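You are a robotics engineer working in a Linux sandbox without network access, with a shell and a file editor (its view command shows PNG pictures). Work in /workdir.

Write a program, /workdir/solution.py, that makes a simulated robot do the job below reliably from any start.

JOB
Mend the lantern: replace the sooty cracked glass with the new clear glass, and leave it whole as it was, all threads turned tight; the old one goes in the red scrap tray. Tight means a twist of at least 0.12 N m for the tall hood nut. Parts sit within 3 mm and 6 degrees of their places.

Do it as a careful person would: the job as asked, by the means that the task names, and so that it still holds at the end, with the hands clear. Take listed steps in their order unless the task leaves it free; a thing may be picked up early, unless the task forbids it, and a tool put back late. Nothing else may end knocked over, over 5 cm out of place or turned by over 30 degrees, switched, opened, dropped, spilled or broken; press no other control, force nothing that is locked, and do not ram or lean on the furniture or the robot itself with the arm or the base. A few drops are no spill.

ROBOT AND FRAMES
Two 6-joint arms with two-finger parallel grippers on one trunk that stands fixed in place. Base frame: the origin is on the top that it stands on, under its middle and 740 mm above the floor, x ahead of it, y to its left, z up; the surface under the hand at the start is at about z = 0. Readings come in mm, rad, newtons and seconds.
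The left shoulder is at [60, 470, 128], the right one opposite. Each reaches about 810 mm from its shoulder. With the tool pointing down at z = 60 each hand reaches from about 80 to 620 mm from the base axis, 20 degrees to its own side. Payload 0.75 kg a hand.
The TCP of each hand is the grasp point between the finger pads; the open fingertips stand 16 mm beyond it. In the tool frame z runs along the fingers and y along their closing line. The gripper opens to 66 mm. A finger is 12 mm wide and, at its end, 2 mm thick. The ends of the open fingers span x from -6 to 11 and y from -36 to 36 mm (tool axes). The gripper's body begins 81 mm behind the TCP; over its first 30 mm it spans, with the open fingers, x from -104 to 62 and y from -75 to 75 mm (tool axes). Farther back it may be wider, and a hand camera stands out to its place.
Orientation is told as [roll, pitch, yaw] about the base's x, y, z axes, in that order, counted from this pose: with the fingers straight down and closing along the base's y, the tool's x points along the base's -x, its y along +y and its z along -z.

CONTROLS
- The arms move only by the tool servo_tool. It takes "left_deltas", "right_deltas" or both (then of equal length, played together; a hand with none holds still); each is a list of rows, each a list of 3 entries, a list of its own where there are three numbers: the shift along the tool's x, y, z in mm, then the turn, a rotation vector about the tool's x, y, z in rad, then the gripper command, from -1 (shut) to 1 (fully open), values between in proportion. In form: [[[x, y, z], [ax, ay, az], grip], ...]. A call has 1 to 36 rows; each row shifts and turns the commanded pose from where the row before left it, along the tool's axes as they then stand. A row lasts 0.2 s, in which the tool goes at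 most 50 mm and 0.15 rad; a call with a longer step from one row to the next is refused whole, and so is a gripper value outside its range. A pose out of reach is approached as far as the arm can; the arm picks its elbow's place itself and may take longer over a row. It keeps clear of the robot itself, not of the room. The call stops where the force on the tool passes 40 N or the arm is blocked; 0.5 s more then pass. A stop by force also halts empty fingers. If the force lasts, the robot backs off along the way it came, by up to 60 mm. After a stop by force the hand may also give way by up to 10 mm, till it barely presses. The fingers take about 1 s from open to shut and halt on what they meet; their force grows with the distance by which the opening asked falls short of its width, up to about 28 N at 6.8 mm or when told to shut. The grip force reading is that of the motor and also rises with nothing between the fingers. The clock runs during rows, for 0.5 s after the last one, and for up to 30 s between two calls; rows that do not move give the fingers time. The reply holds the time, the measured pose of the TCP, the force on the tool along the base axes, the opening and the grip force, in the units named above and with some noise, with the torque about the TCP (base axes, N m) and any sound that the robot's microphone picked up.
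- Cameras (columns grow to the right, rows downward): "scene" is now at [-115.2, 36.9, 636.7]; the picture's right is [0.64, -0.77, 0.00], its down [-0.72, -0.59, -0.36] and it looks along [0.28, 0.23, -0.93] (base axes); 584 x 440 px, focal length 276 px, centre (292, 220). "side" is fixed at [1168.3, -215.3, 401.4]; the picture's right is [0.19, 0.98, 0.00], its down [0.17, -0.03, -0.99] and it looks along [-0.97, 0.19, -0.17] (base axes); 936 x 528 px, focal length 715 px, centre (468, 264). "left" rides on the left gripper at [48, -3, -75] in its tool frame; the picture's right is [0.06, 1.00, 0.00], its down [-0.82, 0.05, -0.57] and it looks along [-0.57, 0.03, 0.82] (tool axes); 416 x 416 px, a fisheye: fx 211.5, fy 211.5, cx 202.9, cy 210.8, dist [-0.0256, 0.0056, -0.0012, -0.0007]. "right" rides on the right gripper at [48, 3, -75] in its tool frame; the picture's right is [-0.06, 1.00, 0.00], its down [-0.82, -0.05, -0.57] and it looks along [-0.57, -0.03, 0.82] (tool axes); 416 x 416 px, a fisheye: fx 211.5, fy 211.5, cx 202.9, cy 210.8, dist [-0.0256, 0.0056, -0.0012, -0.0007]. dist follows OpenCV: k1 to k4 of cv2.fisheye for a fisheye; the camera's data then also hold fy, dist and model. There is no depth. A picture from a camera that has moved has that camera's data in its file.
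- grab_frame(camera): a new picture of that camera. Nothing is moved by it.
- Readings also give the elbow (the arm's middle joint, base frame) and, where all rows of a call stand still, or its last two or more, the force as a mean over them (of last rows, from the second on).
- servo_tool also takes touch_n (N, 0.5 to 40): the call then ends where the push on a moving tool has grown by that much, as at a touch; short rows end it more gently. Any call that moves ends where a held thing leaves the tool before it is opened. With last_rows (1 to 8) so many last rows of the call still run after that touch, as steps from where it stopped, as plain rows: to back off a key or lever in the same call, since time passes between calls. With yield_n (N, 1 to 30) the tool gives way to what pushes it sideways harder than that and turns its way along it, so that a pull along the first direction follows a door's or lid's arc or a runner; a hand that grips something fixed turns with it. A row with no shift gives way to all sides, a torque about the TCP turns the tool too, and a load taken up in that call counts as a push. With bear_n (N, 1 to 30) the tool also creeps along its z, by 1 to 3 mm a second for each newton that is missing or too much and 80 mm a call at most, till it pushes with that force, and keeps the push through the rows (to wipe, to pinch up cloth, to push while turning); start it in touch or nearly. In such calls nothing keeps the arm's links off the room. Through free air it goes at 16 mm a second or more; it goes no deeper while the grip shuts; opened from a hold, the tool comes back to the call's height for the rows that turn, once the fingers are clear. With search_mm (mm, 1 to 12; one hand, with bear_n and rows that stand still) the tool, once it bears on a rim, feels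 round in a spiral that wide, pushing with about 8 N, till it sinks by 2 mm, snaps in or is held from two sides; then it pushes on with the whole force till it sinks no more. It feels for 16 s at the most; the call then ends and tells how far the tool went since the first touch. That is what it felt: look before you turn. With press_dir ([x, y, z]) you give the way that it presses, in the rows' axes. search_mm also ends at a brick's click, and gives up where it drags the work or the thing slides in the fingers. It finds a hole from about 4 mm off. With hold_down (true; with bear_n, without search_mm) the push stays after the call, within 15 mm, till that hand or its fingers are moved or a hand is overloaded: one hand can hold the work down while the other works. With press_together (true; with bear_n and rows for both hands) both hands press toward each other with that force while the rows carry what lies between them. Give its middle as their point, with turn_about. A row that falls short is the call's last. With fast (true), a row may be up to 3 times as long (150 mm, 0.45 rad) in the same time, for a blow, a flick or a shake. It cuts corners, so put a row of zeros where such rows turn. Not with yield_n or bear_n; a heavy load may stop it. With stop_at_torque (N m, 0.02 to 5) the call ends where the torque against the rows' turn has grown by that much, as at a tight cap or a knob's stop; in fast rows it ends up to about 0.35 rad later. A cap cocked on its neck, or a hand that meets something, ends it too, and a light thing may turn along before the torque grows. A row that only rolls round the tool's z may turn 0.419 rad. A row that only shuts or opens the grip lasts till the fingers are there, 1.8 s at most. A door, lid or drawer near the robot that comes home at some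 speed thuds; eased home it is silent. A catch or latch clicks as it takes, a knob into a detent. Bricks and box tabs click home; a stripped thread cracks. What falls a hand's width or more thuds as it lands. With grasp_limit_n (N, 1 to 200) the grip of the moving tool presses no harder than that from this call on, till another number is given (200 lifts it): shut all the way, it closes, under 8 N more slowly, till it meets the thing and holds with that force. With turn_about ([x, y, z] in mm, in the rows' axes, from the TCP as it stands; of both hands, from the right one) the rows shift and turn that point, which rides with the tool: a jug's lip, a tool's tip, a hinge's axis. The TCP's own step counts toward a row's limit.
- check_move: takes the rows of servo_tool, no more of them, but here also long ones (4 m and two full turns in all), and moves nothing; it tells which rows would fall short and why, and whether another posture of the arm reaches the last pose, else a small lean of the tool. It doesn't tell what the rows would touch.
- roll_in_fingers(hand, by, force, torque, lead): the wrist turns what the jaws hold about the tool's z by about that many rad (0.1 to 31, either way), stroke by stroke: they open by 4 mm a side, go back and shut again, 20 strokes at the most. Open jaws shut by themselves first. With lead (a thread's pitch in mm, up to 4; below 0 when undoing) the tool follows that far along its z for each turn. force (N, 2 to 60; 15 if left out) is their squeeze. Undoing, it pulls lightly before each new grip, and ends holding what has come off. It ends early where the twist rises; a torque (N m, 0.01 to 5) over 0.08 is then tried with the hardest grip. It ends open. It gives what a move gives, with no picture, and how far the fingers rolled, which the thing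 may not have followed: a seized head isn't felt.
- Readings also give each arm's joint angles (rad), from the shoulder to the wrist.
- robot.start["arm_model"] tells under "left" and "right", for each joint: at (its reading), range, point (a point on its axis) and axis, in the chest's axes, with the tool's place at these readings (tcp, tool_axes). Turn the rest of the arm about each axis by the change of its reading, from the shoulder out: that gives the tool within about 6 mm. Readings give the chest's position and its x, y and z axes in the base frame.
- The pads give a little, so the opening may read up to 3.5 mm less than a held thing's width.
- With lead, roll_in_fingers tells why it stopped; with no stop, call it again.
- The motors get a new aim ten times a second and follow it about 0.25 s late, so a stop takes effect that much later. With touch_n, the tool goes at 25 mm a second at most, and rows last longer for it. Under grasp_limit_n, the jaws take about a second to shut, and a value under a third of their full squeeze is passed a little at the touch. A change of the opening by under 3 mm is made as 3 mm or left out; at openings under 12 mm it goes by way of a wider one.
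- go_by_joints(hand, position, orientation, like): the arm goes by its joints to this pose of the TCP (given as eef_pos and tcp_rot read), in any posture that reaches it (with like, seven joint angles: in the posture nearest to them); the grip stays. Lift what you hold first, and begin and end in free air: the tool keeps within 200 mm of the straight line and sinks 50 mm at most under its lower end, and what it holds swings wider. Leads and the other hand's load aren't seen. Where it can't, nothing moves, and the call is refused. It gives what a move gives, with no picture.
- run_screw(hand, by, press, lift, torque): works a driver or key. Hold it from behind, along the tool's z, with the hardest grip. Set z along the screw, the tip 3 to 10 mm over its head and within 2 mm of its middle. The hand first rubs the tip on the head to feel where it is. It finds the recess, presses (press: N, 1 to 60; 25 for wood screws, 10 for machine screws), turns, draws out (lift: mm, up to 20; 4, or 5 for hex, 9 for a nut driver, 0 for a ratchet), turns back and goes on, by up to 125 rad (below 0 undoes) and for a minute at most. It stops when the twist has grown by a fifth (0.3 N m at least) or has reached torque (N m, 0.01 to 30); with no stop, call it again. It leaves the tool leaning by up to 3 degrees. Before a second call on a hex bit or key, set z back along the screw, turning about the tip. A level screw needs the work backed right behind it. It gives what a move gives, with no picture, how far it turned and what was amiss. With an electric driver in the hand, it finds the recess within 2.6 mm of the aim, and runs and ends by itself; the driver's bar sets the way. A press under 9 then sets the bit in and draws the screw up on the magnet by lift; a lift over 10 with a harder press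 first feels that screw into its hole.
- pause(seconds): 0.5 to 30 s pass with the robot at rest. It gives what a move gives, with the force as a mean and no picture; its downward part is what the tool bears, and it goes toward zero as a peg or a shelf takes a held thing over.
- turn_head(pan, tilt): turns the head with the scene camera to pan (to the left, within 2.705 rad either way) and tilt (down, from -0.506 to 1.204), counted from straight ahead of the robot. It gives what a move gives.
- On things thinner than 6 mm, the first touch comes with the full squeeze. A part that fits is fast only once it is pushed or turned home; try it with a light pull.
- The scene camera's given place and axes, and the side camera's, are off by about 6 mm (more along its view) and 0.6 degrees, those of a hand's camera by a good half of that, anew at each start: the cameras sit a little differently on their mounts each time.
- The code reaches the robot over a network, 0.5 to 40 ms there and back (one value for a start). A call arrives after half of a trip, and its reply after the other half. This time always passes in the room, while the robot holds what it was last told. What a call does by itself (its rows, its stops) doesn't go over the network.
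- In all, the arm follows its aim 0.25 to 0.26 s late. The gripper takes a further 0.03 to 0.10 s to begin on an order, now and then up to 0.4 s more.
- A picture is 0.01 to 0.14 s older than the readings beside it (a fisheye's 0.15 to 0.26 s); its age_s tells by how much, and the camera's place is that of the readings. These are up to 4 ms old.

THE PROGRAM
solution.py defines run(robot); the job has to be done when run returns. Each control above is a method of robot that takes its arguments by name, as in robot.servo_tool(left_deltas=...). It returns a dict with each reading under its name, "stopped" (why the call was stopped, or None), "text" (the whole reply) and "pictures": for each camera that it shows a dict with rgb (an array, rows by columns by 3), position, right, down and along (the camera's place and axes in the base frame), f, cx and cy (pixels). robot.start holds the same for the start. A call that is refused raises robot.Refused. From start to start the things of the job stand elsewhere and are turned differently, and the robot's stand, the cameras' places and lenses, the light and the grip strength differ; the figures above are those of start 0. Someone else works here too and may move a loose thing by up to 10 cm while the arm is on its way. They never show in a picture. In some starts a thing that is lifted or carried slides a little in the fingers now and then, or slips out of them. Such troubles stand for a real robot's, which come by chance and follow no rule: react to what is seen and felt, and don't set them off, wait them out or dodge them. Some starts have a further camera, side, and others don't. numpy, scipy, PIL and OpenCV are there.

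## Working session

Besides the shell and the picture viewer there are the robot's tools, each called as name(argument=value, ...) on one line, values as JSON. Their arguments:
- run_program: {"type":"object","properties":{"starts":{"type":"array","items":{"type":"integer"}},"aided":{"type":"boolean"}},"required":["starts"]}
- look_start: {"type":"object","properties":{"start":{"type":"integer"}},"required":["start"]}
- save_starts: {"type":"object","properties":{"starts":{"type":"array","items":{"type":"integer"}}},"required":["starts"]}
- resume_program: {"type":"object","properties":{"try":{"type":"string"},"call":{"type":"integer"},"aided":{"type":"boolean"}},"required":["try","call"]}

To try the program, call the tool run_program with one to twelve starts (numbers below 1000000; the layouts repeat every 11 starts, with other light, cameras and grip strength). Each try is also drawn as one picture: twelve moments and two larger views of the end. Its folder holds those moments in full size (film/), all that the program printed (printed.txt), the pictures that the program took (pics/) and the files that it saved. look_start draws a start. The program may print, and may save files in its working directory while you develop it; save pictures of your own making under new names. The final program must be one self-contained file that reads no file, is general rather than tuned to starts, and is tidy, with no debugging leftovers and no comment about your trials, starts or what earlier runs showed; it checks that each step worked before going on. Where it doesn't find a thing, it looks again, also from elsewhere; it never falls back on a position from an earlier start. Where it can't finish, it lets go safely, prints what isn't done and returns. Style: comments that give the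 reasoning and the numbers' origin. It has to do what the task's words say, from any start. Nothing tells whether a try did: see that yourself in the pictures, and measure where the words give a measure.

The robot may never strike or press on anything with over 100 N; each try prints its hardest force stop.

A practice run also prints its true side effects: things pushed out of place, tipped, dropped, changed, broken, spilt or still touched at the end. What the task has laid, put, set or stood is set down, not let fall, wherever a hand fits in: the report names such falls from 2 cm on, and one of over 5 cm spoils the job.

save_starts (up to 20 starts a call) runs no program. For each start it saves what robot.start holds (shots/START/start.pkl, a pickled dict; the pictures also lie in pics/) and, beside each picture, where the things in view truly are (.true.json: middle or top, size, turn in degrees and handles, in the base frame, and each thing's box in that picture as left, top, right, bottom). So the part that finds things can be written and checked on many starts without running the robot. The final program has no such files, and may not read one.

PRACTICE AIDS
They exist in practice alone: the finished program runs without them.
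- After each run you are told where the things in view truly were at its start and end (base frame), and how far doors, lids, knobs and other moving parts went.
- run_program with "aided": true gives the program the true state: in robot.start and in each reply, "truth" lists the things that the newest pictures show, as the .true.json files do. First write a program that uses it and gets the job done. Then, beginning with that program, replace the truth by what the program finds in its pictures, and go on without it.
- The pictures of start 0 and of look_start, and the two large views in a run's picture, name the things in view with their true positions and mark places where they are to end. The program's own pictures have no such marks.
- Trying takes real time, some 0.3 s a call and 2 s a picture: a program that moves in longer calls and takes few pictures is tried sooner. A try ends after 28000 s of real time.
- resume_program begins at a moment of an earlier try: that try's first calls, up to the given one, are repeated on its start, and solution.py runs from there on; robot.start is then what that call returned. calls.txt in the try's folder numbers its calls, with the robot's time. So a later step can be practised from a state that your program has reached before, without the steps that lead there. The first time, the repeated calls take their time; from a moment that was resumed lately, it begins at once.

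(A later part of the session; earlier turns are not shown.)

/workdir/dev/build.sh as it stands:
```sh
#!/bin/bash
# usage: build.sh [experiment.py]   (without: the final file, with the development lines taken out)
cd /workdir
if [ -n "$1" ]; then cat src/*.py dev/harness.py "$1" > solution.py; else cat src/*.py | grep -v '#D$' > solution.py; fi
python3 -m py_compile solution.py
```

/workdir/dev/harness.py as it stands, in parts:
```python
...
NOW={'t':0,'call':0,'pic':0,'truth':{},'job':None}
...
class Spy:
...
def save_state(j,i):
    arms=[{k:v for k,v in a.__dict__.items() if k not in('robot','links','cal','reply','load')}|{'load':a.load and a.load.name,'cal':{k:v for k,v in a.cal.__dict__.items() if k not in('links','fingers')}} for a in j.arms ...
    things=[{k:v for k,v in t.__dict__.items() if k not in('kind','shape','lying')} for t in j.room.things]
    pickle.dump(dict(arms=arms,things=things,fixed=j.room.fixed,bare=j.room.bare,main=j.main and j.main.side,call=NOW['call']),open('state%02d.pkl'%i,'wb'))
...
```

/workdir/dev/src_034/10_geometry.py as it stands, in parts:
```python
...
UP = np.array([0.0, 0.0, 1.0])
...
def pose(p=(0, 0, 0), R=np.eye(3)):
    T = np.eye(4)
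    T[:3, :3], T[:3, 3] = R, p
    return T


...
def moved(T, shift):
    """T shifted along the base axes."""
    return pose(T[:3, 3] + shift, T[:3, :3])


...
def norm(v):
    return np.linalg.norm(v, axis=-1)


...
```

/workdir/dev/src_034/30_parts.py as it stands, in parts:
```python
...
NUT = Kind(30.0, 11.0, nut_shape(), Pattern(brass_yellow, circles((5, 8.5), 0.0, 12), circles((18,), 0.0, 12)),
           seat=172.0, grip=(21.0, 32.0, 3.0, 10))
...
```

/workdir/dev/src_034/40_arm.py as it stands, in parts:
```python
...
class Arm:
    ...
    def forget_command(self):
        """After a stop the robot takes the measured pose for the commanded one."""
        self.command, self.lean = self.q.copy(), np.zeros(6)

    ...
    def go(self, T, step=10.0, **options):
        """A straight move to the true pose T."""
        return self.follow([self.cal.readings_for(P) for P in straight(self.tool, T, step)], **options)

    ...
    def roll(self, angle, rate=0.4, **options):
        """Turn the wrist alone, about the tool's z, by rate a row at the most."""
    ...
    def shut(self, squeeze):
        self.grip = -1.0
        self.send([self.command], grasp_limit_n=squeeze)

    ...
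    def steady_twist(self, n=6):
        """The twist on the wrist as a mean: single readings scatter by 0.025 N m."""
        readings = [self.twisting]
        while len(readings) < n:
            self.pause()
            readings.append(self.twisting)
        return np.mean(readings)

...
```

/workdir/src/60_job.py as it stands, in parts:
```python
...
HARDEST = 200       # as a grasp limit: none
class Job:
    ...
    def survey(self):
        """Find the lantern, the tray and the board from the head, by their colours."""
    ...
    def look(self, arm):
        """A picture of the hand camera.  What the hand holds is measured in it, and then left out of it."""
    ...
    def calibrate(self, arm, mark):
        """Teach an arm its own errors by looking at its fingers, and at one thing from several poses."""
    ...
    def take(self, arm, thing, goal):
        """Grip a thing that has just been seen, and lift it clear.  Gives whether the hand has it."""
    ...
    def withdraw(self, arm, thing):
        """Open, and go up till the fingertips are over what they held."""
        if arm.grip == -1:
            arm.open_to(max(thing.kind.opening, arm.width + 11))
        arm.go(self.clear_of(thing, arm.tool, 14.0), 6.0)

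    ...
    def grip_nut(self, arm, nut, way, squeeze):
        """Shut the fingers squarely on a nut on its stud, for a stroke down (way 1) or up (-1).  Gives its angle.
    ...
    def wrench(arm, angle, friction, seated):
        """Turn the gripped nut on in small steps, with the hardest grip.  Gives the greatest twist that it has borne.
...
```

```bash
cd /workdir && cat > dev/r11.py <<'EOF'
def rel(j,nut):
    T=NOW['truth'];lan=[t for t in T if 'green hood' in t['name']][0]
    n=min([t for t in T if 'nut' in t['name']],key=lambda t:norm(np.array(t['centre'][:2])-nut.pose[:2,3]))
    return '%d (lantern %d at %d,%d)'%((n['yaw']-lan['yaw']+180)%360-180,lan['yaw'],*lan['centre'][:2])
def run(robot):
    j=NOW['job']=Job(Spy(robot))
    def prep(push=4.0): a.shut(HARDEST);a.go(moved(a.tool,-push*UP),2.0)
    def base(ang): return '%.3f'%j.wrench(a,ang,0.03,True)
    def steps(ang):
        prep();o=[]
        for i in range(14): a.roll(0.07);o.append('%.0f/%.1f'%(1000*a.steady_twist(2),a.width))
        return ' '.join(o)
    def slow(ang): prep();a.roll(0.9,0.1);return '%.3f'%a.steady_twist(4)
    def quick(ang): prep();a.roll(0.8,0.4);return '%.3f'%a.steady_twist(4)
    def tool(ang):
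        r=a.robot.roll_in_fingers(hand=a.side,by=1.2,force=60,torque=0.25);a.take(r);a.forget_command();a.grip=float(a.width/33-1)
        return ' | '.join(l[:200] for l in r['text'].split('\n') if not l.startswith(('time_s','left_','right_','chest','head')))
    try:
        j.survey();a=j.main;j.calibrate(a,j.lantern);save_state(j,1)
        for nut,plan in ((j.nuts[1],[(steps,3),(slow,3),(quick,3),(steps,-4),(slow,-4)]),(j.nuts[0],[(steps,-4),(quick,-4),(slow,3),(steps,7),(tool,3)])):
            for f,z in plan:
                NUT.grip_z=3.0
                j.grip_nut(a,nut,-1,HARDEST);a.roll(-0.6,0.1,bear_n=6);j.withdraw(a,nut)
                NUT.grip_z=z
                ang=j.grip_nut(a,nut,1,NUT.squeeze);before=rel(j,nut)
                out=f(ang);j.withdraw(a,nut);a.look()
                print(nut.name,f.__name__,z,':',before,'->',rel(j,nut),out,flush=True)
    except Exception: print(traceback.format_exc())
EOF
dev/build.sh dev/r11.py
```

```text
(no output)
```

resume_program(try="035_start101", call=1274, aided=true)

```text
start 101: the program ran to its end; ended at 2248 s after 606 calls; force stops 0; side effects: none; picture: runs/038_start101/film.png
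truly, at the start (base frame, mm): lantern tank middle [26.0, 162.0, 75.0], turned 124.0 degrees; new clear glass middle [-261.0, 214.0, 40.0], turned 48.0 degrees; green hood middle [25.0, 162.0, 154.0], turned 124.0 degrees; tall hood nut middle [54.0, 119.0, 157.0], turned 124.0 degrees; tall hood nut middle [-4.0, 205.0, 157.0], turned 124.0 degrees; sooty cracked glass middle [25.0, 162.0, 101.0], turned 124.0 degrees; scrap top [236.0, -201.0, 4.0], turned 117.0 degrees; red scrap tray middle [236.0, -201.0, 13.0], turned 117.0 degrees
truly, at the end (base frame, mm): lantern tank middle [42.0, 143.0, 75.0], turned 114.0 degrees; new clear glass middle [41.0, 142.0, 101.0], turned 142.0 degrees; green hood middle [42.0, 143.0, 153.0], turned 113.0 degrees; tall hood nut middle [62.0, 95.0, 157.0], turned 144.0 degrees; tall hood nut middle [20.0, 190.0, 157.0], turned 114.0 degrees; sooty cracked glass middle [237.0, -202.0, 39.0], turned 88.0 degrees; scrap top [236.0, -201.0, 4.0], turned 117.0 degrees; spare glass board middle [-203.0, 166.0, 4.0], turned 128.0 degrees; lantern leaflet middle [-167.0, -165.0, 133.0], turned 139.0 degrees; red scrap tray middle [236.0, -201.0, 13.0], turned 117.0 degrees
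second nut steps 3 : 6 (lantern 108 at 49,157) -> -1 (lantern 107 at 50,157) -26/20.0 49/19.8 124/19.8 192/19.8 232/19.8 232/20.0 186/20.3 233/20.5 190/20.5 126/20.3 95/19.8 70/19.5 110/19.0 131/19.0
second nut slow 3 : 1 (lantern 108 at 49,157) -> -3 (lantern 107 at 49,157) 0.029
second nut quick 3 : 8 (lantern 107 at 49,157) -> -2 (lantern 104 at 50,156) 0.080
second nut steps -4 : 6 (lantern 104 at 50,156) -> -4 (lantern 105 at 49,156) -93/20.3 -56/18.7 -17/17.9 164/17.9 193/17.9 188/17.9 203/18.2 210/18.2 169/18.7 165/18.7 155/18.7 129/18.7 65/18.5 45/18.2
second nut slow -4 : 13 (lantern 105 at 49,156) -> 1 (lantern 104 at 50,154) 0.029
first nut steps -4 : 66 (lantern 105 at 50,154) -> 36 (lantern 100 at 55,153) -9/19.5 30/19.5 45/19.5 68/19.5 99/19.5 120/19.5 150/19.5 163/19.8 163/19.8 103/18.7 267/18.7 214/19.0 242/19.0 224/19.5
first nut quick -4 : 61 (lantern 108 at 48,149) -> 36 (lantern 108 at 48,148) 0.173
first nut slow 3 : 37 (lantern 108 at 48,148) -> 36 (lantern 107 at 49,148) 0.134
first nut steps 7 : 59 (lantern 107 at 49,148) -> 38 (lantern 106 at 49,148) 78/19.8 53/19.8 90/19.8 103/19.8 129/19.8 149/19.8 181/19.8 246/19.8 219/19.8 179/20.0 186/20.3 180/20.3 141/20.0 130/19.5
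first nut tool 3 : 44 (lantern 120 at 37,141) -> 31 (lantern 113 at 42,143) fingers rolled: 0.681 | strokes: 2 | stopped: the twist at the wrist rose to the torque asked for
```

```bash
cd /workdir && cp dev/final_035.py solution.py
```

```text
(no output)
```

```bash
cd /workdir && for s in $(seq 100 111); do cmp solution.py runs/035_start$s/solution.py || echo DIFF $s; done; python3 -m py_compile solution.py && echo "same as tested, compiles"; grep -c -i "note(\|status(\|truth\|pickle\|open(\|#D" solution.py; awk 'length>120' solution.py | wc -l; tail -13 solution.py
```

```text
same as tested, compiles
0
0


def run(robot):
    job = Job(robot)
    steps = list(job.steps())
    for i, (_, step) in enumerate(steps):
        try:
            job.do(step)
        except (Trouble, robot.Refused, ValueError) as trouble:     # the last is numpy's word for no solution
            job.let_go()
            print("Stopped: %s.  Not done: %s." % (trouble, "; ".join(name for name, _ in steps[i:])))
            return
    print("The lantern is mended, both nuts are tight, and the old glass is in the tray.")
```

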